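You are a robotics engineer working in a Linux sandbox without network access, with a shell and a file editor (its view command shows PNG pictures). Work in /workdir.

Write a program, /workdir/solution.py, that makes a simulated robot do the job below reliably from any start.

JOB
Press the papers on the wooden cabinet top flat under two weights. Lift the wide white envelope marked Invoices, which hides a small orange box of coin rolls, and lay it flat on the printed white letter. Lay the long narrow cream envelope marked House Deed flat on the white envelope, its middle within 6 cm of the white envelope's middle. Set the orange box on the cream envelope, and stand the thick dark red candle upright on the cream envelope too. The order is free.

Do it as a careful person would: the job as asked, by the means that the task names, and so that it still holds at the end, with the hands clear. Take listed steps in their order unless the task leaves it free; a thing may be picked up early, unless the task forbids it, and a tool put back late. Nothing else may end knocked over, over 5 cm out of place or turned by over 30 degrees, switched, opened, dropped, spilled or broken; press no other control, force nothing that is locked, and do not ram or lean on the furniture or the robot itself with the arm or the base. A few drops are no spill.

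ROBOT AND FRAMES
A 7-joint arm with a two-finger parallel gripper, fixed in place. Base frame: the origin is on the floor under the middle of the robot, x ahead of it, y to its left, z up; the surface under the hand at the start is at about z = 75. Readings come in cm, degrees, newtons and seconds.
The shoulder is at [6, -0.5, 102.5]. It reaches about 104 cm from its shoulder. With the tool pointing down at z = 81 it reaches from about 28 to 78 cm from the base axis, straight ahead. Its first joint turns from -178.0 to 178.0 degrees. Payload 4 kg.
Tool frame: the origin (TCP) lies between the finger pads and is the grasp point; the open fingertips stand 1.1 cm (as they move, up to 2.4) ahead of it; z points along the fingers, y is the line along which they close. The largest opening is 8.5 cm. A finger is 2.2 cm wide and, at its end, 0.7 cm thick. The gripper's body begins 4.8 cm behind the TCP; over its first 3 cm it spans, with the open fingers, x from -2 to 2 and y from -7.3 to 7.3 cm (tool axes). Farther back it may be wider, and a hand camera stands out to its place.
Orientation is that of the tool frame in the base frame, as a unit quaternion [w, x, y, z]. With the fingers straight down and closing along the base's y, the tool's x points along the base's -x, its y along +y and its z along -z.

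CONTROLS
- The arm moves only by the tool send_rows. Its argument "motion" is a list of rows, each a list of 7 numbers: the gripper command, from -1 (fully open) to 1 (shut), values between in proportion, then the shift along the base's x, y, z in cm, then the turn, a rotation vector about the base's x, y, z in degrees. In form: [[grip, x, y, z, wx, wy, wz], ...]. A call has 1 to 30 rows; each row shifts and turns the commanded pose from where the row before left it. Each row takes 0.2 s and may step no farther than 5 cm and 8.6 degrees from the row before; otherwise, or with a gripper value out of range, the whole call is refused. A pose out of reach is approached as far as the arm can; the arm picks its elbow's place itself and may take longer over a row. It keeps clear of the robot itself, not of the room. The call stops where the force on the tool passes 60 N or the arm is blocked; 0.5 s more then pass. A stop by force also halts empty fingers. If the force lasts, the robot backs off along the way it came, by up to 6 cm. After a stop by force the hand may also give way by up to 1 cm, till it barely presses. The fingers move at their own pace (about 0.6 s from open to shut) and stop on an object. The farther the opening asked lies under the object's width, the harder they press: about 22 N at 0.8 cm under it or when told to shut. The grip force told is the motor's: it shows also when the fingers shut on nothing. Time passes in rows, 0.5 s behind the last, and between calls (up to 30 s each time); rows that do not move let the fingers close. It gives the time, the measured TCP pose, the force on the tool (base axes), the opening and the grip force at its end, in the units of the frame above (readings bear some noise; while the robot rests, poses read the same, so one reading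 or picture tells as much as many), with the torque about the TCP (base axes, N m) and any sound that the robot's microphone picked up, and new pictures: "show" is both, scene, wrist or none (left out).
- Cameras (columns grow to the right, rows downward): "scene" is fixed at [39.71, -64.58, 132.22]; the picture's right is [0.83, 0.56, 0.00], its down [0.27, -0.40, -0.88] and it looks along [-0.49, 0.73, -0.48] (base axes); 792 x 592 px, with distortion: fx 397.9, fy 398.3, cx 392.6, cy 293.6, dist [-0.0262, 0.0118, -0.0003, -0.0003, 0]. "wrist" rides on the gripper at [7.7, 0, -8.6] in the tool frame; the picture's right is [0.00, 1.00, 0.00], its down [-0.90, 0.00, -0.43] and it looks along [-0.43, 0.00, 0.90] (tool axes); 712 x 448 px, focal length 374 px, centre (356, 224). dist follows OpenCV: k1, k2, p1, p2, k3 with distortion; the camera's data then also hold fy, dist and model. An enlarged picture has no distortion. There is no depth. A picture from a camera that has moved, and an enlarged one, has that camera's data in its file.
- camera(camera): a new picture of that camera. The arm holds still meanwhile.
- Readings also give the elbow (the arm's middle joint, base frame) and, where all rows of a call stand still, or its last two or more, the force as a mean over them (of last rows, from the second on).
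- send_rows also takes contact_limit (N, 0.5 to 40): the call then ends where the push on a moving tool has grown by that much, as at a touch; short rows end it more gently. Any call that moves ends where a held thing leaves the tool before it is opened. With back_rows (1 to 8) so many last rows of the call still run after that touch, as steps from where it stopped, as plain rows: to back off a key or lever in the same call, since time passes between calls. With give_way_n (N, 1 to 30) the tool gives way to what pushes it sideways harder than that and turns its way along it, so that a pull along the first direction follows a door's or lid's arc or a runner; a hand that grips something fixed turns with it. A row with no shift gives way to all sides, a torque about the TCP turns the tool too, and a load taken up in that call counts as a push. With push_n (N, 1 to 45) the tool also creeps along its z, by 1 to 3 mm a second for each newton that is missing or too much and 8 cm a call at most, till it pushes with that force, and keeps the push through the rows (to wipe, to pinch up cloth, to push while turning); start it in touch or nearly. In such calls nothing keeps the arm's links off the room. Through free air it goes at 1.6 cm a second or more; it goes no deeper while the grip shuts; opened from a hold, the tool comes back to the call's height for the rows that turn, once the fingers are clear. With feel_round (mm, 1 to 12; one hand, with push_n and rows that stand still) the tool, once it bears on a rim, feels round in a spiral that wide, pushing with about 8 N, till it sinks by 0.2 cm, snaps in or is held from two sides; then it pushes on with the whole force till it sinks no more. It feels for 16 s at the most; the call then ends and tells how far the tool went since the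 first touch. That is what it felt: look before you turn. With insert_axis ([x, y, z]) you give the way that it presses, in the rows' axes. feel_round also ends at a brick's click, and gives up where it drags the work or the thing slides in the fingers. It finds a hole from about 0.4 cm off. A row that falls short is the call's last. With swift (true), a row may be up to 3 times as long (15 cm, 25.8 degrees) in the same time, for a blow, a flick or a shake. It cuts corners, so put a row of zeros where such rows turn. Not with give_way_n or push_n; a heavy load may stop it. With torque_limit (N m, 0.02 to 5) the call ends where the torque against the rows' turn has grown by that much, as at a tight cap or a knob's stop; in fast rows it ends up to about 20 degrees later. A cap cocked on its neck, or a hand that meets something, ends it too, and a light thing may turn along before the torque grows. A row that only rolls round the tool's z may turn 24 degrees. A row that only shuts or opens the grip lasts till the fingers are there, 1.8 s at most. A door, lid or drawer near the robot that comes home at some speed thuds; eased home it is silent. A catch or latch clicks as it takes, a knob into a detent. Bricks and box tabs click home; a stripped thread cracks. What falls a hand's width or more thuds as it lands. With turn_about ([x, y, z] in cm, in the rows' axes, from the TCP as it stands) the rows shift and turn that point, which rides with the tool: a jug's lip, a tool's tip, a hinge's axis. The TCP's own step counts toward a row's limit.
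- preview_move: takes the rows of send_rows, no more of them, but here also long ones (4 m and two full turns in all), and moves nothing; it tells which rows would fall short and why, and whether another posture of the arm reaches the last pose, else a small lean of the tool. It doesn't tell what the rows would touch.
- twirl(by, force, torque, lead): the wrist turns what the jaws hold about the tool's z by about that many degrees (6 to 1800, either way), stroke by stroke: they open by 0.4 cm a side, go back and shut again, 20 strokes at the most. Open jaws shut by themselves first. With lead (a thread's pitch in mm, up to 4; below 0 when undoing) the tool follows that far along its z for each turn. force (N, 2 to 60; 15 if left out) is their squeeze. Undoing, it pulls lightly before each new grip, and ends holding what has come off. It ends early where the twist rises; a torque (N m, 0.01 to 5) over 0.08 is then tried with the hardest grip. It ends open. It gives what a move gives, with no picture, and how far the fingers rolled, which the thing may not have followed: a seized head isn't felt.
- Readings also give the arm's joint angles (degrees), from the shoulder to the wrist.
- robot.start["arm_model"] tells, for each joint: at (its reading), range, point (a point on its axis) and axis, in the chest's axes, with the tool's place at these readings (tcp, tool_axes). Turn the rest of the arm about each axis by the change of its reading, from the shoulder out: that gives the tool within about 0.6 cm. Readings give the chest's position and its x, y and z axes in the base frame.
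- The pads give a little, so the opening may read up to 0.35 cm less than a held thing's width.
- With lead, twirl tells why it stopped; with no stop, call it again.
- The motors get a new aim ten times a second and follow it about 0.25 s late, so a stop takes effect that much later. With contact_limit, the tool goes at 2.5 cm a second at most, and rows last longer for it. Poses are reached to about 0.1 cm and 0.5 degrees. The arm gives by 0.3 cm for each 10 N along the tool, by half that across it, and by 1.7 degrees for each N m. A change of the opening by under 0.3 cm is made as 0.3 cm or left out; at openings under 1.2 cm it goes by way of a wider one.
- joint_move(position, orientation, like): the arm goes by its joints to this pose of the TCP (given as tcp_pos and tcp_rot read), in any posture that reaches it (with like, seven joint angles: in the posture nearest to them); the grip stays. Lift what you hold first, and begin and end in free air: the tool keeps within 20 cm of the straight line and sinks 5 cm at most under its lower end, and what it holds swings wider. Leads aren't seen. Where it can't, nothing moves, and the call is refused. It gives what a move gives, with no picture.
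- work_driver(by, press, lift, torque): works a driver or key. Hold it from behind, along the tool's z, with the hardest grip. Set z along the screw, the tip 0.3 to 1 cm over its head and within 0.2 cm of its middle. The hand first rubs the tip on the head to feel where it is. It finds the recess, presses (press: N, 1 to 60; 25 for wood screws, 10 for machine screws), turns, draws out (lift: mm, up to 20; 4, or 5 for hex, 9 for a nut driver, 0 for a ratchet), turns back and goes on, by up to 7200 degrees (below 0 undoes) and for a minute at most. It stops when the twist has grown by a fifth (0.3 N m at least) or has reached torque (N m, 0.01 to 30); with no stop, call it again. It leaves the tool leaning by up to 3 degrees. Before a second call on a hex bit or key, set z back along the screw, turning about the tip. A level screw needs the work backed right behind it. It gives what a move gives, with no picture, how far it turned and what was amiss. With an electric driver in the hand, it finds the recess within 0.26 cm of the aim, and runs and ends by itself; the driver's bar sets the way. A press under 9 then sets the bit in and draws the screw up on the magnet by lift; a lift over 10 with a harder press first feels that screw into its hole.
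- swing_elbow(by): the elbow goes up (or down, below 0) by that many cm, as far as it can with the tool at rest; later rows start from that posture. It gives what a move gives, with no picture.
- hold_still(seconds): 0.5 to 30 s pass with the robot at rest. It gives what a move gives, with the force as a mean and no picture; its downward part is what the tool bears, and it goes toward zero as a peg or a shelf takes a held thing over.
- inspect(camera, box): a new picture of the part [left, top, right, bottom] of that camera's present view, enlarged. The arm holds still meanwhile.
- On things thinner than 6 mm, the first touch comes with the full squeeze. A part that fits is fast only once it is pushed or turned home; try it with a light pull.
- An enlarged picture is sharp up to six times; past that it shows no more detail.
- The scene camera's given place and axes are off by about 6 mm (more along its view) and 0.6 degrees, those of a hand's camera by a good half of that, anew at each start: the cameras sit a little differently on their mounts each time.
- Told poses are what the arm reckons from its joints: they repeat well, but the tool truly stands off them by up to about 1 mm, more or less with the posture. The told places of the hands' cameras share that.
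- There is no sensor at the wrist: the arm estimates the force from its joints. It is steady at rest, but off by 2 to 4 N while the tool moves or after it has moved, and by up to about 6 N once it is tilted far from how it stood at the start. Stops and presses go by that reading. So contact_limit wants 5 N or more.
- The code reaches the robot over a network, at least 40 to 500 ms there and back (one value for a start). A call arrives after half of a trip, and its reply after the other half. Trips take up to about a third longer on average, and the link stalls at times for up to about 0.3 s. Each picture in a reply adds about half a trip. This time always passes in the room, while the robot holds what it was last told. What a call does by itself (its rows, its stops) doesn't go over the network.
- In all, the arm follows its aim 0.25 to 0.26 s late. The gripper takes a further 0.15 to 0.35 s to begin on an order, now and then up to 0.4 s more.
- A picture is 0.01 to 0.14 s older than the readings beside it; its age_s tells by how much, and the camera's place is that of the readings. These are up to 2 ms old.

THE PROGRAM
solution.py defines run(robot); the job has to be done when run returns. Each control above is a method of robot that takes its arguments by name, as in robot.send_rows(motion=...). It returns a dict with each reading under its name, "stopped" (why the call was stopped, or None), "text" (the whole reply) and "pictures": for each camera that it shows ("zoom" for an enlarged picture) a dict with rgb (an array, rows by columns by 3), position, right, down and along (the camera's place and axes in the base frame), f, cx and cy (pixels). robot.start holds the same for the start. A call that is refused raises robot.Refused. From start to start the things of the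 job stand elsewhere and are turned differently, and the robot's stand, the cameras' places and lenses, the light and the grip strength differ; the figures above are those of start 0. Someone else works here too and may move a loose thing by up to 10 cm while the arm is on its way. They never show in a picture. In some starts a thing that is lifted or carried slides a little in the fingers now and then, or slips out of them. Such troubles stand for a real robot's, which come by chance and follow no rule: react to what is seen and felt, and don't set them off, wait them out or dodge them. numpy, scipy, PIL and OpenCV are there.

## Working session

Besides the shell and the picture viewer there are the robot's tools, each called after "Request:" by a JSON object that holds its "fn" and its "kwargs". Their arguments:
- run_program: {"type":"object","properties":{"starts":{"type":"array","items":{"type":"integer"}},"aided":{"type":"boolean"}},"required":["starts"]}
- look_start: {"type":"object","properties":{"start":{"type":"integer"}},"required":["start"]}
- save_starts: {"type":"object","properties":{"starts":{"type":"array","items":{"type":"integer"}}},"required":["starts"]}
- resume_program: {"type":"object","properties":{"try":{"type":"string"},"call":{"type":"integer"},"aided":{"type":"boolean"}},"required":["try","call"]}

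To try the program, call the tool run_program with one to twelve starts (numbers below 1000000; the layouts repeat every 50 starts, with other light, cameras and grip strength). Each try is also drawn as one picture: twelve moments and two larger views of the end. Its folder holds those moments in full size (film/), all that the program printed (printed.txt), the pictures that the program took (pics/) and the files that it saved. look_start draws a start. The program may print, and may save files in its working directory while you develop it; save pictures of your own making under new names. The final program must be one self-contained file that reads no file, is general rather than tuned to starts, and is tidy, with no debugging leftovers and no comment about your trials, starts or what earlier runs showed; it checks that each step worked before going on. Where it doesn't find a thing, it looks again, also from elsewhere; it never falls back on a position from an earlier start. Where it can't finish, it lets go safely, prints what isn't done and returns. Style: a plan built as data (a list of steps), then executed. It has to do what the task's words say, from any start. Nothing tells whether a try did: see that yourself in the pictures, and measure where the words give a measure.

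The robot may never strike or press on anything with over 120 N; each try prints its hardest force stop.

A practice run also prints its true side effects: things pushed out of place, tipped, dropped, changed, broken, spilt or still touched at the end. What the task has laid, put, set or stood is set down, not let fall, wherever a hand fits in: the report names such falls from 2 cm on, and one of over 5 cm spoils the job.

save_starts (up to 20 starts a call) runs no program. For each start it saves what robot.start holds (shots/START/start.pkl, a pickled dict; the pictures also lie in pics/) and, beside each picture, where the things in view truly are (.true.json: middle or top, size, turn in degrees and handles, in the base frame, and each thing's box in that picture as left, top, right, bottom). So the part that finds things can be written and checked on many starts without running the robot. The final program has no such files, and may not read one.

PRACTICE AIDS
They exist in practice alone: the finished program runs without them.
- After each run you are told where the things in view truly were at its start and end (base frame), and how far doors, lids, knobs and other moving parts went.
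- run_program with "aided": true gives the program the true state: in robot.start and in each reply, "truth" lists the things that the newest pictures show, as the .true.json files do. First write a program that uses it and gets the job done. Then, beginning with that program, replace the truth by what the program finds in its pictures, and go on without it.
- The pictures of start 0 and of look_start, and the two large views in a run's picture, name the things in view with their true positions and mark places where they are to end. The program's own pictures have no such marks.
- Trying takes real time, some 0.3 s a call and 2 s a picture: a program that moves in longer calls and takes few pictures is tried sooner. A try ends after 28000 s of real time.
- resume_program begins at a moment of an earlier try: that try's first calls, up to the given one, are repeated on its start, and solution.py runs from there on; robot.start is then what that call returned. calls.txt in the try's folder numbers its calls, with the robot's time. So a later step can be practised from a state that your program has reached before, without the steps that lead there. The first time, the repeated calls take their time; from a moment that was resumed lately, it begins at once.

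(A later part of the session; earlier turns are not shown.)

```bash
cd /workdir && ls && cat m1.py && cat solution.py
```

```text
__pycache__
dev.py
geo.py
kin.py
m1.py
mont.py
pics
plan0.py
runs
shots
solution.py
start0
t1.py
tab.py
v
import numpy as np
from scipy.spatial.transform import Rotation
UP=np.array([0,0,1.])
TOP=75.0
def heading(a): return np.array([np.cos(np.radians(a)),np.sin(np.radians(a)),0.0])
def wrap(a,period=360): return (a+period/2)%period-period/2
def turn(axis,deg):
    x,y,z=axis;k=np.array([[0,-z,y],[z,0,-x],[-y,x,0.]]);t=np.radians(deg)[...,None,None]
    return np.eye(3)+np.sin(t)*k+(1-np.cos(t))*(k@k)
def aim(az,dip): return turn(UP,az)@turn((0,1,0),dip)@np.array([[0,0,1],[1,0,0],[0,1,0.]])
JP=np.array([[6,0,89.64],[6,-.54,102.48],[6,-1.175,123.515],[6,-.54,144.555],[6,.1,165.4],[6,.115,175.995],[6,.135,192.74],[6,.135,206.945]])
JA=np.array([[0,0,1],[0,1,0],[0,0,-1],[0,1,0],[0,0,-1],[0,1,0],[0,0,-1.]])
LO=np.array([-175,-126,-175,2,-175,-117,-175.]);HI=np.array([175,126,175,145,175,117,175.])
def forward(q):
    rot=np.broadcast_to(np.eye(3),(len(q),3,3));pts=[np.broadcast_to(JP[0],(len(q),3))];axes=[]
    for i in range(7):
        axes.append(rot@JA[i]);rot=rot@turn(JA[i],q[:,i]);pts.append(pts[-1]+rot@(JP[i+1]-JP[i]))
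    return np.stack(pts,1),np.stack(axes,1),rot*[-1,-1,1]
def inverse(c,flip):
    """c rows: x y z az dip swivel"""
    p=c[:,:3];R=aim(c[:,3],c[:,4]);psi=np.radians(c[:,5:6])
    W=p-30.95*R[:,:,2]-JP[1];D=np.linalg.norm(W,axis=1,keepdims=True);u=W/D
    a,b=42.08,31.44;k=np.clip((a*a+D*D-b*b)/(2*a*D),-1,1)
    v=UP-u*u[:,2:];v/=np.linalg.norm(v,axis=1,keepdims=True)
    e=k*u+np.sqrt(1-k*k)*(np.cos(psi)*v+np.sin(psi)*np.cross(u,v))
    q=np.zeros((len(c),7));M=np.broadcast_to(np.eye(3),R.shape)
    for i,d,s,sg in ((0,e,1,1),(2,W-a*e,1,-1),(4,R[:,:,2],flip,-1)):
        g=np.einsum('nji,nj->ni',M,d)
        q[:,i]=sg*np.degrees(np.arctan2(s*g[:,1],s*g[:,0]));q[:,i+1]=s*np.degrees(np.arctan2(np.hypot(g[:,0],g[:,1]),g[:,2]))
        M=M@turn(JA[i],q[:,i])@turn(JA[i+1],q[:,i+1])
    g=np.einsum('nji,nj->ni',M,-R[:,:,0]);q[:,6]=-np.degrees(np.arctan2(g[:,1],g[:,0]))
    for it in range(3):
        P,A,Rr=forward(q);err=np.c_[p-P[:,7],15*np.cross(Rr,R,axis=1).sum(2)]
        if it<2:
            J=np.concatenate([np.cross(A,P[:,7:]-P[:,:7]),30*A],2)
            q=q+np.degrees(J@np.linalg.solve(J.transpose(0,2,1)@J+np.eye(6),err[...,None]))[...,0]
    return wrap(q),np.linalg.norm(err,axis=1)
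HAND=np.array([(0,0,-25,4.5),(0,0,-20,4.2),(0,0,-15,4.2),(0,0,-10.5,4.1),(6,2.5,-16,2.5),(6,-2.5,-16,2.5),(8,0,-10,2.4),(-4.3,0,-10.4,2.4)])
def fingers(w):
    h=w/2
    return np.array([(0,s*y,z,r) for s in (1,-1) for y,z,r in ((4.3+.15*h,-6.3-.45*h,2.0),(1.4+h,-2.8-.25*h,2.0),(.4+h,1.2-.25*h,1.3))])
def balls(q,extra):
    P,A,R=forward(q);S=[];r=[]
    for t in (.3,.45,.6,.75): S.append(P[:,1]+t*(P[:,3]-P[:,1]));r.append(5.5)
    for s in (-2.5,2.5): S.append(P[:,3]+s*A[:,3]);r.append(5.5)
    for t in (.25,.45,.65,.82): S.append(P[:,3]+t*(P[:,5]-P[:,3]));r.append(4.8)
    for s in (-2,2): S.append(P[:,5]+s*A[:,5]);r.append(4.2)
    X=np.vstack([HAND,*extra])
    return np.concatenate([np.stack(S,1),P[:,7:]+X[:,:3]@R.transpose(0,2,1)],1),np.r_[r,X[:,3]]
def boxd(S,lo,hi):
    d=np.maximum(np.array(lo)-S,S-np.array(hi));return np.linalg.norm(np.maximum(d,0),axis=-1)+np.minimum(d.max(-1),0)
def cyld(S,c,rad,top):
    d=np.stack([np.linalg.norm(S[...,:2]-c,axis=-1)-rad,S[...,2]-top],-1);return np.linalg.norm(np.maximum(d,0),axis=-1)+np.minimum(d.max(-1),0)
def clearance(q,boxes,cyls,extra=()):
    S,r=balls(q,extra)
    o=[boxd(S,*b) for b in [([-10,-12.5,0],[15.3,22.5,74]),([-11,9,146],[5,27,162]),*boxes]]+[cyld(S,*c) for c in [([-7,18],3.2,160),*cyls]]
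    b=cyld(S,[6,0],6.5,108);b[:,:4]=99;o.append(b)
    c=(np.min(o,0)-r).min(1)
    own=(np.linalg.norm(S[:,13:,None]-S[:,None,:4],axis=-1)-r[13:,None]-r[:4]).min((1,2))
    return np.minimum(np.minimum(c,own),np.minimum(q-LO,HI-q).min(1)/2)
def route(a,b,slack,scale,margin=2.0,tries=3000):
    rng=np.random.default_rng(0);sa,sb=slack(a[None])[0],slack(b[None])[0]
    dist=lambda u,v:np.linalg.norm((u-v)*scale,axis=-1)
    def free(u,v):
        Q=np.linspace(u,v,int(dist(u,v)/1.5)+2)
        return (slack(Q)>=np.minimum(margin,np.minimum(sa+.15*dist(Q,a),sb+.15*dist(Q,b))-.3)).all()
    if free(a,b): return [a,b]
    T=[[a],[b]];Pn=[[-1],[-1]];path=None
    for it in range(tries):
        s=it%2;x=a+(b-a)*rng.random()+rng.normal(size=len(a))*(12+it/60)/np.maximum(scale,.3)
        d=dist(np.array(T[s]),x);i=d.argmin();x=T[s][i]+(x-T[s][i])*min(1,12/d[i])
        if not free(T[s][i],x):continue
        T[s].append(x);Pn[s].append(i)
        j=dist(np.array(T[1-s]),x).argmin()
        if free(x,T[1-s][j]):
            def up(t,i):
                o=[]
                while i>=0:o.append(T[t][i]);i=Pn[t][i]
                return o
            path=up(s,len(T[s])-1)[::-1]+up(1-s,j)
            if s:path=path[::-1]
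            break
    if path is None: return None
    for _ in range(100):
        if len(path)<3:break
        i,j=sorted(rng.choice(len(path)-1,2,replace=False));u=path[i]+(path[i+1]-path[i])*rng.random();v=path[j]+(path[j+1]-path[j])*rng.random()
        if free(u,v):path=path[:i+1]+[u,v]+path[j+1:]
    out=[path[0]];i=0
    while i<len(path)-1:
        j=len(path)-1
        while j>i+1 and not free(path[i],path[j]):j-=1
        out.append(path[j]);i=j
    return out
import sys; sys.path.insert(0,'/workdir')
import numpy as np
from m1 import *
from dev import quat2R,R2quat
np.set_printoptions(precision=1,suppress=True,linewidth=200)
Z=UP;hd=heading;side=aim;Ro=Rotation
def tipz(w): return 1.1-4.4+np.sqrt(5.75**2-(3.7-(8.54-w)/2)**2)
def gcmd(w): return float(np.clip(1-w/4.25,-1,1))
W=np.array([1,1,.7,.7,.4,.4,.25])*.6
class Fail(Exception):pass
class A:
    def __init__(s,robot):
        s.r=robot;s.T={};s.g=-1;s.held=None;s.log=open('log.txt','w');s.note(robot.start,'start')
        L=s.T['letter']['centre'];s.dx,s.dy=L[0]-33.5,L[1]-5;s.o=np.array([s.dx,s.dy,0])
        s.B=[(s.o+a,s.o+b) for a,b in [([24.5,-23,0],[90,200,75]),([42,-21,126],[90,200,200]),([42.4,-21,0],[90,-18,200]),([46,-18,0],[90,100,102]),([-60,35,0],[-24,90,140]),([39,33,0],[56,57,80])]]
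    def note(s,r,tag):
        if 'joint angles' not in r: r={**s.last,**r}
        s.last=r;ch=[]
        for t in r.get('truth',[]):
            n=t['name']
            if n in('letter','invoice envelope','deed envelope','coin roll box','pillar candle'):
                o=s.T.get(n);s.T[n]=t
                if o is None or o['centre']!=t['centre'] or o.get('yaw')!=t.get('yaw') or o.get('tilt')!=t.get('tilt'):
                    rel=(np.array(t['centre'])-r['tcp_pos'])@quat2R(r['tcp_rot'])
                    ch.append(f"{n[:4]} {t['centre']} y{t.get('yaw')} t{t.get('tilt')} rel{rel}")
                    if o is not None and n!=s.held and np.linalg.norm(np.subtract(t['centre'],o['centre']))>.5: print('MOVED',tag,r['time_s'],n,o['centre'],t['centre'],t.get('yaw'),'tcp',r['tcp_pos'])
                    if n==s.held and s.rel is not None and np.linalg.norm(rel-s.rel)>.3: print('SLID',tag,r['time_s'],n,rel-s.rel,t['centre'],t['tilt'],r['opening'],r['finger_force']);s.rel=rel
        c=clearance(np.array([r['joint angles']]),s.B,[])[0] if hasattr(s,'dx') else 0
        extra={k:v for k,v in r.items() if 'sound' in k or 'hear' in k}
        if r['stopped'] or extra: print(tag,r['time_s'],r['stopped'],extra)
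        print(f"{r['time_s']:.0f} {tag} {np.array(r['tcp_pos'])} q{np.round(r['joint angles']).astype(int).tolist()} c{c:.1f} F{r['contact_force']} T{r['wrist_torque']} w{r['opening']} {r['finger_force']} {r['stopped'] or ''} {extra or ''}",*ch,file=s.log,flush=True)
        if s.held and s.rel is not None and (r['opening']<.2 or np.linalg.norm(s.relnow()-s.rel0)>4): s.r.camera(camera='scene');s.r.camera(camera='wrist');raise Fail('lost '+s.held+str(s.T[s.held]))
        return r
    def relnow(s): return (np.array(s.T[s.held]['centre'])-s.last['tcp_pos'])@quat2R(s.last['tcp_rot'])
    def hold(s): s.rel=s.rel0=s.relnow()
    def pose(s): return np.array(s.last['tcp_pos']),quat2R(s.last['tcp_rot'])
    def cyl(s): return [(np.array(s.T['pillar candle']['centre'][:2]),3.3,98.5)]
    def jm(s,q):
        P,_,Rr=forward(q[None]);s.note(s.r.joint_move(position=P[0,7].tolist(),orientation=R2quat(Rr[0]),like=q.tolist()),'jm')
        if s.last['stopped']: raise Fail('jm')
    def travel(s,p,az,dip,flips=(1,)):
        psi=np.arange(-90,91,10.);c=np.c_[np.tile([*p,az,dip],(len(psi),1)),psi];best=None;q0=np.array(s.last['joint angles'])
        for fl in flips:
            q,e=inverse(c,fl);b=abs(q[:,2])>90;q[b]=wrap(q[b]*[1,-1,1,1,1,1,1]+[180,0,180,0,0,0,0]);sc=np.minimum(clearance(q,s.B,s.cyl()),4.5)-abs(psi)*.01-abs(q[:,2])*.02-100*(e>.1)-.003*np.linalg.norm((q-q0),axis=1);k=sc.argmax()
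            if best is None or sc[k]>best[0]:best=sc[k],q[k],fl,psi[k]
        s.flip,s.psi=best[2:]
        B=s.B+[(s.o+[23,17,0],s.o+[60,86,81.5])]
        path=route(q0,best[1],lambda q:clearance(q,B,s.cyl(),[fingers(s.last['opening'])]),W,2.5)
        if path is None: raise Fail('no path'+str((q0,best[1])))
        for u,v in zip(path,path[1:]):
            n=int(np.abs((v-u)*W).max()/25)+1
            for q in np.linspace(u,v,n+1)[1:]:
                try: s.jm(q)
                except s.r.Refused as e:
                    print('refused',s.last['joint angles'],q)
                    for qq in np.linspace(np.array(s.last['joint angles']),q,4)[1:]: s.jm(qq)
    def go(s,way,step=2,rstep=5,show='none',tag='go',still=1,**kw):
        p0,R0=s.pose();rows=[]
        for p,R,g in way:
            g=s.g if g is None else g
            w=Ro.from_matrix(R@R0.T).as_rotvec(degrees=True)
            n=int(max(np.ceil(np.linalg.norm(p-p0)/step),np.ceil(np.linalg.norm(w)/rstep),1))
            rows+=[[float(s.g+(g-s.g)*(k+1)/n),*map(float,(p-p0)/n),*map(float,w/n)] for k in range(n)];p0,R0,s.g=p,R,g
        rows+=[[s.g,0,0,0,0,0,0]]*still
        while rows:
            s.note(s.r.send_rows(motion=rows[:30],show=show if len(rows)<=30 else 'none',**kw),tag);rows=rows[30:]
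            if s.last['stopped']:
                if 'contact_limit' in kw: break
                s.r.camera(camera='scene');s.r.camera(camera='wrist');s.note(s.r.hold_still(seconds=1),'after')
                raise Fail('stopped')
        return s.last
def ftip(F,phi,th,w,g=None):
    R=side(phi,th);return F-R@[0,-w/2,tipz(w)],R,gcmd(w) if g is None else g
def pinch(a,name,off,phi,d0,d1,lift,t,flips,back=6):
    n=hd(phi);E=np.array(a.T[name]['centre'])+off
    p,R,g=ftip(E-back*n+3*Z,phi,10,5);a.travel(p,phi,10,flips)
    a.go([ftip(E-2*n-.7*Z,phi,8,5)],show='wrist',tag='pre')
    if np.linalg.norm(np.array(a.T[name]['centre'])+off-E)>.5: raise Fail('moved')
    a.held=name;a.rel=None
    a.go([ftip(E+d0*n-.7*Z,phi,8,5)],step=1,tag='in')
    a.go([ftip(E+d0*n+lift*Z,phi,6,5),ftip(E+d1*n+lift*Z,phi,6,t+1)],step=.5,tag='raise')
    a.go([ftip(E+d1*n+lift*Z,phi,6,t,1)],tag='shut',still=3);a.hold()
    return E+d1*n+lift*Z
def lay(a,far,phi,L,depth,th,t,under):
    n=hd(phi);sn=lambda x:np.sin(np.radians(x));cs=lambda x:np.cos(np.radians(x))
    F=far+(L-depth)*(-n*cs(th)+Z*sn(th))
    a.go([ftip(F+.4*Z,phi,th,t,1)],step=1,rstep=3,tag='tilt');a.rel=None
    a.go([ftip(F+.2*Z,phi,th,2)],tag='loosen',still=2)
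    way=[];e1=np.degrees(np.arcsin((under+1.3+depth*sn(30)-far[2])/L))
    for u in np.linspace(0,1,9)[1:]:
        e=th+(e1-th)*u;tt=th+(30-th)*min(1,1.5*u);N=far+L*(-n*cs(e)+Z*sn(e))
        F=N+depth*(n*cs(tt)-Z*sn(tt));way.append(ftip(F,phi,tt,2+4*min(1,2*u)))
    a.go(way,tag='lower')
    F[2]=under+1.0
    a.go([ftip(F-1.0*n,phi,42,6)],step=.5,rstep=2.5,tag='steep')
    a.go([ftip(F-(depth+1.5)*n,phi,42,6)],step=.5,tag='out')
    a.go([ftip(F-(depth+2.5)*n+8*Z,phi,42,6)],tag='up',show='wrist');a.held=None
def down(y): return aim(y+90,90)
def run(robot):
    try: run2(robot)
    except Fail as e: print('FAIL',e)
def run2(robot):
    a=A(robot);o=a.o;C=lambda n:np.array(a.T[n]['centre'])
    a.travel(o+[28,28,112],85,90);a.note(robot.camera(camera='wrist'),'look')
    F=pinch(a,'invoice envelope',[0,-10.75,-.3],90,3,3.3,1.4,.7,(1,-1))
    a.go([ftip(F+1.5*Z,90,3,.7,1)],tag='lift',step=1)
    far=C('letter')+10.75*hd(90)-[.5,1,0];far[2]=75.05
    a.go([ftip(np.array([far[0],far[1]-18.2+5,F[2]+1]),90,3,.7,1)],tag='carry')
    lay(a,far,90,21.5,3.3,16,.7,75)
    a.travel(o+[22,55,110],90,80);a.note(robot.camera(camera='wrist'),'look')
    D=C('deed envelope');off=np.array([-5.25,-10,-.3]);al=10
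    F=pinch(a,'deed envelope',off,al,2.2,2.8,1.0,.6,(-1,))
    a.go([ftip(F+3*Z,al,3,.6,1)],tag='lift',step=1)
    for h in (10,17,24): a.go([ftip(F+h*Z,al,5,.6,1)],tag='lift2')
    deed=np.array([(x,0,z,.5) for x in np.linspace(-2,22,7) for z in (0,5,10.3)]);B=a.B+[(o+[26.5,24.5,0],o+[36.5,31.5,80])]
    def slack(c):
        q,e=inverse(c,-1);com=c[:,:3]+aim(c[:,3],c[:,4])@[10,0,5]
        return np.min([clearance(q,B,a.cyl(),[fingers(.6),deed])-20*np.maximum(e-.1,0),com[:,0]-a.dx-25,(22-abs(c[:,4]-12))/2],0)
    S=np.array([1,1,1,.4,.6,.3]);path=route(np.r_[a.pose()[0],al,5,a.psi],np.r_[o+[36,-3,84],55,15,0],slack,S)
    for u,v in zip(path,path[1:]):
        for c in np.linspace(u,v,int(np.linalg.norm((v-u)*S)/12)+2)[1:]: a.jm(inverse(c[None],-1)[0][0])
    be=50;I=C('invoice envelope');Ep=I+Ro.from_euler('z',be-al,degrees=True).apply(off);Ep[2]=75.75
    lay(a,Ep+10.6*hd(be),be,10.6,2.8,24,.6,75.7)
    a.travel(o+[28,20,105],80,90);a.note(robot.camera(camera='wrist'),'look')
    D=C('deed envelope');dy=a.T['deed envelope']['yaw'];u=hd(dy)*np.sign(hd(dy)[1]);dy=np.degrees(np.arctan2(u[1],u[0]))
    B=C('coin roll box');by=(a.T['coin roll box']['yaw'])%180-90
    a.go([(B+10*Z,down(by),-1)],show='wrist');B=C('coin roll box');by=(a.T['coin roll box']['yaw'])%180-90
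    a.held='coin roll box';a.rel=None
    a.go([(B+6*Z,down(by),-1),(B+.5*Z,down(by),-1)]);a.go([(B+.5*Z,down(by),1)],still=3,tag='shut');a.hold()
    a.go([(B+2*Z,down(by),1)],step=1,tag='lift')
    a.go([(B+3.5*Z,down(by),1)],step=1,tag='lift')
    G=D-5*u;G[2]=B[2]+3.5
    a.go([((G+B+3.5*Z)/2,down((dy-180+by)/2),1)],tag='carry')
    a.go([(G,down(dy-180),1)],tag='carry',show='wrist')
    G[2]=76.3+3-.3;a.rel=None;a.go([(G,down(dy-180),1)],step=.5,tag='set',contact_limit=6)
    a.go([(*a.pose(),-1)],still=2,tag='open');a.go([(G+12*Z,down(dy-180),-1)],show='wrist');a.held=None
    K=C('pillar candle');a.travel(K+[0,-4,22],30,90);a.note(robot.camera(camera='wrist'),'look');K=C('pillar candle')
    a.go([(K+16*Z,down(-60),-1)],show='wrist');K=C('pillar candle');a.held='pillar candle';a.rel=None
    a.go([(K+16*Z,down(-60),-1),(K+8.5*Z,down(-60),-1)]);a.go([(K+8.5*Z,down(-60),1)],still=3,tag='shut');a.hold()
    a.go([(K+10*Z,down(-60),1)],step=1,tag='lift')
    a.go([(K+11.5*Z,down(-60),1)],step=1,tag='lift')
    G=D+5.5*u;G[2]=K[2]+11.5
    a.go([((G+K+11.5*Z)/2,down(-60),1)],tag='carry')
    a.go([(G,down(-60),1)],tag='carry',show='wrist')
    G[2]=K[2]+8.5+1.3-.3;a.rel=None;a.go([(G,down(-60),1)],step=.5,tag='set',contact_limit=6)
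    a.go([(*a.pose(),-1)],still=2,tag='open');a.go([(G+10*Z,down(-60),-1)],show='both');print('DONE')
```

```bash
cd /workdir && cat geo.py dev.py mont.py; ls runs; ls runs/010_start8; cat runs/010_start8/log.txt | tail -40; cat runs/010_start8/printed.txt | tail -30
```

```text
import pickle,json,numpy as np,cv2
def start(s): return pickle.load(open(f'/workdir/shots/{s}/start.pkl','rb'))
def loadpic(path):
    p=json.load(open(path[:-4]+'.json')); p['rgb']=cv2.imread(path)[:,:,::-1].copy()
    for k in ('position','right','down','along'): p[k]=np.array(p[k],float)
    return p
def KD(p):
    return np.array([[p['f'],0,p['cx']],[0,p.get('fy',p['f']),p['cy']],[0,0,1.]]),np.array(p.get('dist',[0]*5),float)
def Rm(p): return np.array([p['right'],p['down'],p['along']],float)
def proj(p,X):
    X=np.atleast_2d(np.array(X,float)); c=(X-p['position'])@Rm(p).T
    K,D=KD(p); return cv2.projectPoints(c,np.zeros(3),np.zeros(3),K,D)[0].reshape(-1,2)
def ray(p,uv):
    K,D=KD(p); n=cv2.undistortPoints(np.array(uv,float).reshape(-1,1,2),K,D).reshape(-1,2)
    d=np.c_[n,np.ones(len(n))]@Rm(p); return d/np.linalg.norm(d,axis=1)[:,None]
def onz(p,uv,z):
    d=ray(p,uv); return p['position']+d*((z-p['position'][2])/d[:,2])[:,None]
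def tri(obs):
    A=np.zeros((3,3));b=np.zeros(3)
    for o in obs:
        p,uv=o[:2]; off=np.array(o[2]) if len(o)>2 else 0
        d=ray(p,uv)[0];M=np.eye(3)-np.outer(d,d);A+=M;b+=M@(p['position']-off)
    return np.linalg.solve(A,b)
def grid(im,box=None,sc=2,step=20,gamma=0.6):
    if box is None: box=(0,0,im.shape[1],im.shape[0])
    l,t,r,b=box; c=cv2.resize(im[t:b,l:r,::-1],None,fx=sc,fy=sc,interpolation=cv2.INTER_CUBIC)
    c=(255*(c/255.)**gamma).astype(np.uint8).copy()
    for x in range((l//step+1)*step,r,step):
        X=int((x-l+.5)*sc); cv2.line(c,(X,0),(X,8),(0,255,255),1); cv2.putText(c,str(x),(X-10,20),0,.35,(0,255,255),1)
        for y in range((t//step+1)*step,b,step): cv2.circle(c,(X,int((y-t+.5)*sc)),1,(0,255,0),-1)
    for y in range((t//step+1)*step,b,step):
        Y=int((y-t+.5)*sc); cv2.putText(c,str(y),(0,Y+4),0,.35,(0,255,255),1)
    return c
import numpy as np
from scipy.spatial.transform import Rotation as Ro
def quat2R(q): return Ro.from_quat([q[1],q[2],q[3],q[0]]).as_matrix()
def R2quat(R):
    q=Ro.from_matrix(R).as_quat(); return [float(q[3]),float(q[0]),float(q[1]),float(q[2])]
def down(yaw=0,lean=0):
    return Ro.from_euler('z',yaw,degrees=True).as_matrix()@Ro.from_euler('y',-lean,degrees=True).as_matrix()@np.diag([-1.,1,-1])
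class D:
    def __init__(s,robot): s.r=robot; s.last=robot.start; s.g=-1
    def pose(s): return np.array(s.last['tcp_pos']),quat2R(s.last['tcp_rot'])
    def go(s,p=None,R=None,g=None,step=3,rstep=7,show='none',**kw):
        p0,R0=s.pose(); p=p0 if p is None else np.array(p,float); R=R0 if R is None else R
        if g is not None: s.g=g
        w=Ro.from_matrix(R@R0.T).as_rotvec(degrees=True)
        n=int(max(np.ceil(np.linalg.norm(p-p0)/step),np.ceil(np.linalg.norm(w)/rstep),1))
        rows=[[s.g,*map(float,(p-p0)/n),*map(float,w/n)]]*n+[[s.g,0,0,0,0,0,0]]*2
        while rows:
            s.last=s.r.send_rows(motion=rows[:30],show=show if len(rows)<=30 else 'none',**kw); rows=rows[30:]
            if s.last['stopped']: print('STOP',s.last['stopped']); break
        print(s.last['time_s'],s.last['tcp_pos'],s.last['tcp_rot'],s.last['joint angles'],s.last['contact_force'],s.last['opening'])
        return s.last
import sys,cv2,numpy as np
def mont(files,out,cols=2,scale=1.0,labels=None):
    ims=[cv2.imread(f) if isinstance(f,str) else f for f in files]
    h=max(i.shape[0] for i in ims); w=max(i.shape[1] for i in ims)
    rows=(len(ims)+cols-1)//cols
    M=np.zeros((rows*h,cols*w,3),np.uint8)
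    for k,i in enumerate(ims):
        r,c=divmod(k,cols); M[r*h:r*h+i.shape[0],c*w:c*w+i.shape[1]]=i
        lab=labels[k] if labels else (files[k][-28:] if isinstance(files[k],str) else str(k))
        cv2.putText(M,lab,(c*w+4,r*h+16),0,0.55,(0,255,255),1)
    if scale!=1: M=cv2.resize(M,None,fx=scale,fy=scale,interpolation=cv2.INTER_AREA)
    cv2.imwrite(out,M)
if __name__=='__main__':
    mont(sys.argv[4:],sys.argv[1],int(sys.argv[2]),float(sys.argv[3]))
002_start1
004_start0
005_start0
006_start0
007_start0
008_start0
009_start0
009_start1
009_start4
009_start6
010_start1
010_start10
010_start11
010_start12
010_start13
010_start2
010_start3
010_start4
010_start5
010_start7
010_start8
010_start9
calls.txt
film
film.png
log.txt
pics
printed.txt
solution.py
53 jm [ 36.8  57.2 120.8] q[15, 17, -46, 104, 60, -13, 105] c2.9 F[0.2, 0.4, 2.1] T[-0.5, -0.25, 0.16] w6.05 0.1  
55 jm [ 35.7  60.6 117.7] q[23, 22, -46, 98, 50, 1, 105] c3.6 F[1.9, -2.5, 1.8] T[-0.21, 0.06, 0.55] w6.05 0.0  
57 jm [ 35.1  60.5 111.6] q[43, 26, -34, 78, 26, 41, 106] c5.1 F[0.4, -0.4, 0.4] T[-0.07, -0.22, 0.06] w6.05 0.0  
60 jm [ 19.5  57.3 110.5] q[64, 31, -18, 58, 5, 80, 103] c5.2 F[1.8, 0.4, -0.1] T[0.02, 0.06, 0.07] w6.05 0.1  
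61 jm [ 22.  55. 110.] q[64, 31, -17, 57, 6, 83, 102] c5.5 F[0.4, 0.4, -0.8] T[-0.11, -0.05, -0.01] w6.05 0.0  
61 look [ 22.  55. 110.] q[64, 31, -17, 57, 6, 83, 102] c5.5 F[0.4, 0.4, -0.8] T[-0.11, -0.05, -0.01] w6.05 0.0  
66 jm [ 10.   88.9 104.8] q[78, 51, -17, 66, -33, -6, 108] c8.4 F[-0.1, -0.1, 1.4] T[-0.27, -0.15, 0.19] w6.05 0.0  
72 jm [24.7 61.6 86.5] q[91, 71, -20, 75, -83, -96, 126] c4.5 F[-0.6, -0.4, 0.1] T[0.06, -0.17, -0.05] w6.05 0.1  
73 pre [28.6 62.4 82.6] q[89, 77, -16, 72, -80, -93, 124] c5.1 F[0.3, -2.2, 1.8] T[0.04, -0.1, 0.28] w5.04 0.1  
75 in [32.7 63.1 82.7] q[86, 76, -15, 71, -78, -90, 125] c5.3 F[-1.5, -0.3, 0.1] T[-0.09, -0.19, -0.01] w5.04 0.0  
77 raise [32.6 63.  82.7] q[86, 78, -14, 71, -77, -91, 124] c4.9 F[2.0, 1.7, 0.7] T[0.01, -0.01, -0.14] w1.66 0.5   deed [37.8, 73.1, 81.5] y91.0 t5 rel[ 9.  -0.4  7. ]
78 shut [32.7 63.1 82.2] q[86, 78, -14, 70, -77, -90, 123] c4.5 F[0.1, 0.6, -0.5] T[0.0, -0.25, 0.0] w0.61 35.7   deed [38.0, 73.2, 81.6] y91.0 t6 rel[9.  0.1 7. ]
80 lift [32.6 63.1 85. ] q[87, 76, -12, 71, -77, -92, 124] c5.7 F[0.5, -0.2, 0.5] T[-0.04, 0.15, -0.03] w0.61 35.4   deed [37.9, 73.2, 84.6] y91.0 t3 rel[9. 0. 7.]
81 lift2 [32.7 63.  92.1] q[86, 68, -15, 75, -78, -92, 129] c6.2 F[-0.6, -0.8, 0.3] T[-0.11, 0.19, -0.1] w0.61 36.2   deed [38.0, 73.0, 91.5] y91.0 t5 rel[ 8.9 -0.   7. ]
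83 lift2 [32.5 63.  99.1] q[85, 60, -16, 77, -79, -92, 135] c6.3 F[-0.7, 0.0, -0.6] T[-0.07, -0.17, -0.21] w0.61 35.4   deed [37.9, 73.1, 98.5] y91.0 t5 rel[9. 0. 7.]
84 lift2 [ 32.6  63.  106.1] q[85, 54, -16, 76, -81, -91, 143] c6.4 F[0.6, 1.4, 0.5] T[-0.08, 0.05, -0.44] w0.61 35.6   deed [37.9, 73.1, 105.5] y91.0 t5 rel[9. 0. 7.]
89 jm [ 34.5  55.5 107.2] q[73, 38, -24, 107, -70, -82, 130] c6.4 F[0.7, 1.3, 1.4] T[-0.35, 0.28, -0.19] w0.61 35.7   deed [38.1, 66.5, 106.1] y100.0 t8 rel[8.8 0.  7.7]
90 jm [ 36.5  47.9 108.3] q[56, 24, -29, 129, -53, -68, 121] c4.3 F[1.5, 1.6, 1.2] T[-0.34, 0.19, -0.24] w0.61 35.1   deed [37.4, 59.4, 106.8] y114.0 t11 rel[ 8.7 -0.   7.7]
93 jm [ 38.5  40.2 109.5] q[14, 12, -45, 140, -14, -47, 106] c2.3 F[0.0, 0.5, 0.9] T[-0.26, 0.14, -0.04] w0.61 35.3   deed [36.7, 51.6, 107.4] y127.0 t15 rel[ 8.7 -0.2  7.8]
98 jm [ 40.4  32.7 110.5] q[-36, 8, -58, 137, 61, -42, 60] c3.9 F[0.4, 0.3, 2.1] T[-0.56, 0.15, 0.01] w0.61 35.4   deed [36.0, 43.3, 108.1] y140.0 t18 rel[ 8.8 -0.1  7.7]
101 jm [ 38.4  21.4 109.3] q[-11, 4, 5, 141, 94, -71, 53] c2.1 F[2.8, -0.1, 0.4] T[-0.43, 0.07, 0.36] w0.61 35.6   deed [33.3, 31.7, 106.8] y144.0 t18 rel[ 8.8 -0.1  7.8]
103 jm [ 36.8  12.2 107.7] q[-15, 11, 26, 137, 112, -88, 61] c3.8 F[1.5, -0.5, 2.8] T[-0.74, 0.02, 0.34] w0.61 35.4   deed [31.4, 22.3, 105.3] y146.0 t18 rel[8.8 0.  7.7]
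105 jm [36.5  7.1 99.8] q[-42, 28, 8, 141, 115, -81, 81] c2.2 F[2.5, 0.9, 1.9] T[-0.56, 0.17, 0.25] w0.61 35.4   deed [31.9, 17.7, 97.5] y141.0 t17 rel[ 8.8 -0.   7.8]
107 jm [36.2  2.1 91.9] q[-56, 46, 1, 138, 116, -73, 94] c3.3 F[0.9, 0.7, 1.9] T[-0.61, -0.01, 0.02] w0.61 35.6   deed [32.4, 13.0, 89.7] y137.0 t16 rel[ 8.9 -0.   7.8]
108 jm [36. -3. 84.] q[-66, 61, -1, 131, 117, -68, 101] c7.0 F[1.0, -0.1, 0.6] T[-0.29, -0.03, 0.31] w0.61 35.1   deed [33.1, 8.3, 82.0] y132.0 t15 rel[8.8 0.1 7.8]
110 tilt [36.2 -4.7 80.8] q[-65, 60, 0, 132, 111, -62, 101] c5.7 F[1.2, 2.4, 5.6] T[0.57, 0.29, 0.28] w0.65 36.1   invo [32.9, 5.0, 75.4] y-1.0 t0 rel[ 8.6 -3.1  7.1] deed [33.9, 6.5, 78.3] y129.0 t22 rel[8.9 0.3 7.7]
111 loosen [36.5 -4.9 80.9] q[-65, 58, 0, 135, 108, -60, 105] c5.2 F[0.7, -0.2, 1.1] T[-0.32, 0.05, 0.2] w2.02 0.2   deed [34.0, 6.6, 77.8] y131.0 t11 rel[9.4 0.4 7.7]
113 lower [37.1 -3.9 80.6] q[-61, 55, 0, 137, 104, -56, 103] c4.2 F[0.9, -0.1, 2.8] T[-0.25, 0.12, 0.17] w6.01 0.1   deed [33.9, 7.0, 76.8] y131.0 t5 rel[ 9.5 -0.1  7.3]
115 steep [36.9 -4.2 80.2] q[-53, 45, 0, 140, 99, -47, 96] c2.6 F[1.2, -1.0, -0.1] T[0.01, -0.06, 0.12] w6.01 0.1   deed [34.0, 7.2, 76.0] y131.0 t0 rel[9.6 1.5 7.9]
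117 out [34.8 -6.7 80.2] q[-58, 45, 3, 138, 107, -49, 95] c3.3 F[1.9, 0.6, 1.1] T[-0.24, 0.02, 0.07] w6.01 0.2  
119 up [34.2 -7.4 88.2] q[-57, 29, 6, 137, 121, -58, 76] c4.2 F[0.2, 0.4, -1.7] T[-0.04, -0.17, -0.08] w6.01 0.1  
122 jm [39.5 17.2 99.2] q[-44, 20, -32, 134, 109, -53, 89] c4.7 F[1.7, -1.0, 0.7] T[-0.08, 0.0, 0.38] w6.01 0.1  
124 jm [ 38.   30.3 104.5] q[-38, 10, -57, 133, 93, -36, 94] c6.2 F[1.8, -2.5, -0.4] T[0.14, -0.2, 0.45] w6.01 0.1  
126 jm [ 44.2  35.6 111.4] q[-38, 9, -74, 124, 63, -14, 86] c4.9 F[2.2, -0.5, 0.0] T[-0.19, 0.11, 0.17] w6.01 0.0  
129 jm [ 44.2  29.2 107.3] q[-37, 9, -84, 115, 32, 27, 105] c5.0 F[1.1, 0.6, 0.4] T[-0.23, 0.09, -0.01] w6.01 0.0  
132 jm [ 28.  20. 105.] q[-38, 7, -86, 105, 7, 74, 120] c5.7 F[1.4, 0.1, -0.9] T[0.06, -0.03, 0.1] w6.01 0.0  
132 look [ 28.  20. 105.] q[-38, 7, -86, 105, 7, 74, 120] c5.7 F[1.4, 0.1, -0.9] T[0.06, -0.03, 0.1] w6.01 0.0  
135 go [31.5 28.  87.5] q[9, 35, -56, 112, 37, 53, 96] c5.0 F[-0.4, -2.0, -0.4] T[0.16, -0.16, 0.09] w8.32 0.0  
137 go [31.5 27.5 80.6] q[18, 42, -46, 115, 46, 47, 86] c2.3 F[-0.7, -2.1, 4.9] T[-0.09, 0.02, -0.01] w8.42 2.9 stopped in row 6: the force on the tool passed its limit at 62 N (the readings are from after the stop); the commanded pose is now the measured one  coin [36.9, 24.9, 77.5] y88.0 t0 rel[-5.4 -2.3  3.4]
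139 after [31.5 27.5 80.7] q[18, 41, -46, 116, 46, 46, 86] c2.4 F[-0.1, -0.9, 3.6] T[-0.04, -0.02, -0.03] w8.39 1.6  
SLID jm 88.7 deed envelope [-0.2 -0.   0.7] [38.1, 66.5, 106.1] 8 0.61 35.7
go 136.9 stopped in row 6: the force on the tool passed its limit at 62 N (the readings are from after the stop); the commanded pose is now the measured one {}
FAIL stopped
```

```bash
cd /workdir && ls runs/010_start1/pics; cat runs/010_start1/pics/$(ls runs/010_start1/pics | grep wrist.json | head -1); python3 mont.py v/a.png 3 0.75 $(ls runs/010_start1/pics/*wrist.png)
```

```text
000_scene.json
000_scene.png
000_wrist.json
000_wrist.png
010_wrist.json
010_wrist.png
022_wrist.json
022_wrist.png
037_wrist.json
037_wrist.png
050_wrist.json
050_wrist.png
056_wrist.json
056_wrist.png
085_wrist.json
085_wrist.png
092_wrist.json
092_wrist.png
093_wrist.json
093_wrist.png
100_wrist.json
100_wrist.png
103_wrist.json
103_wrist.png
112_wrist.json
112_wrist.png
113_wrist.json
113_wrist.png
120_wrist.json
120_wrist.png
123_scene.json
123_scene.png
123_wrist.json
123_wrist.png
{"position": [-6.62, 45.31, 115.27], "right": [0.0015, 1.0, -0.0025], "down": [0.9013, -0.0004, 0.4331], "along": [0.4331, -0.003, -0.9013], "f": 374.4, "cx": 356.0, "cy": 224.0, "age_s": 0.139}
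```

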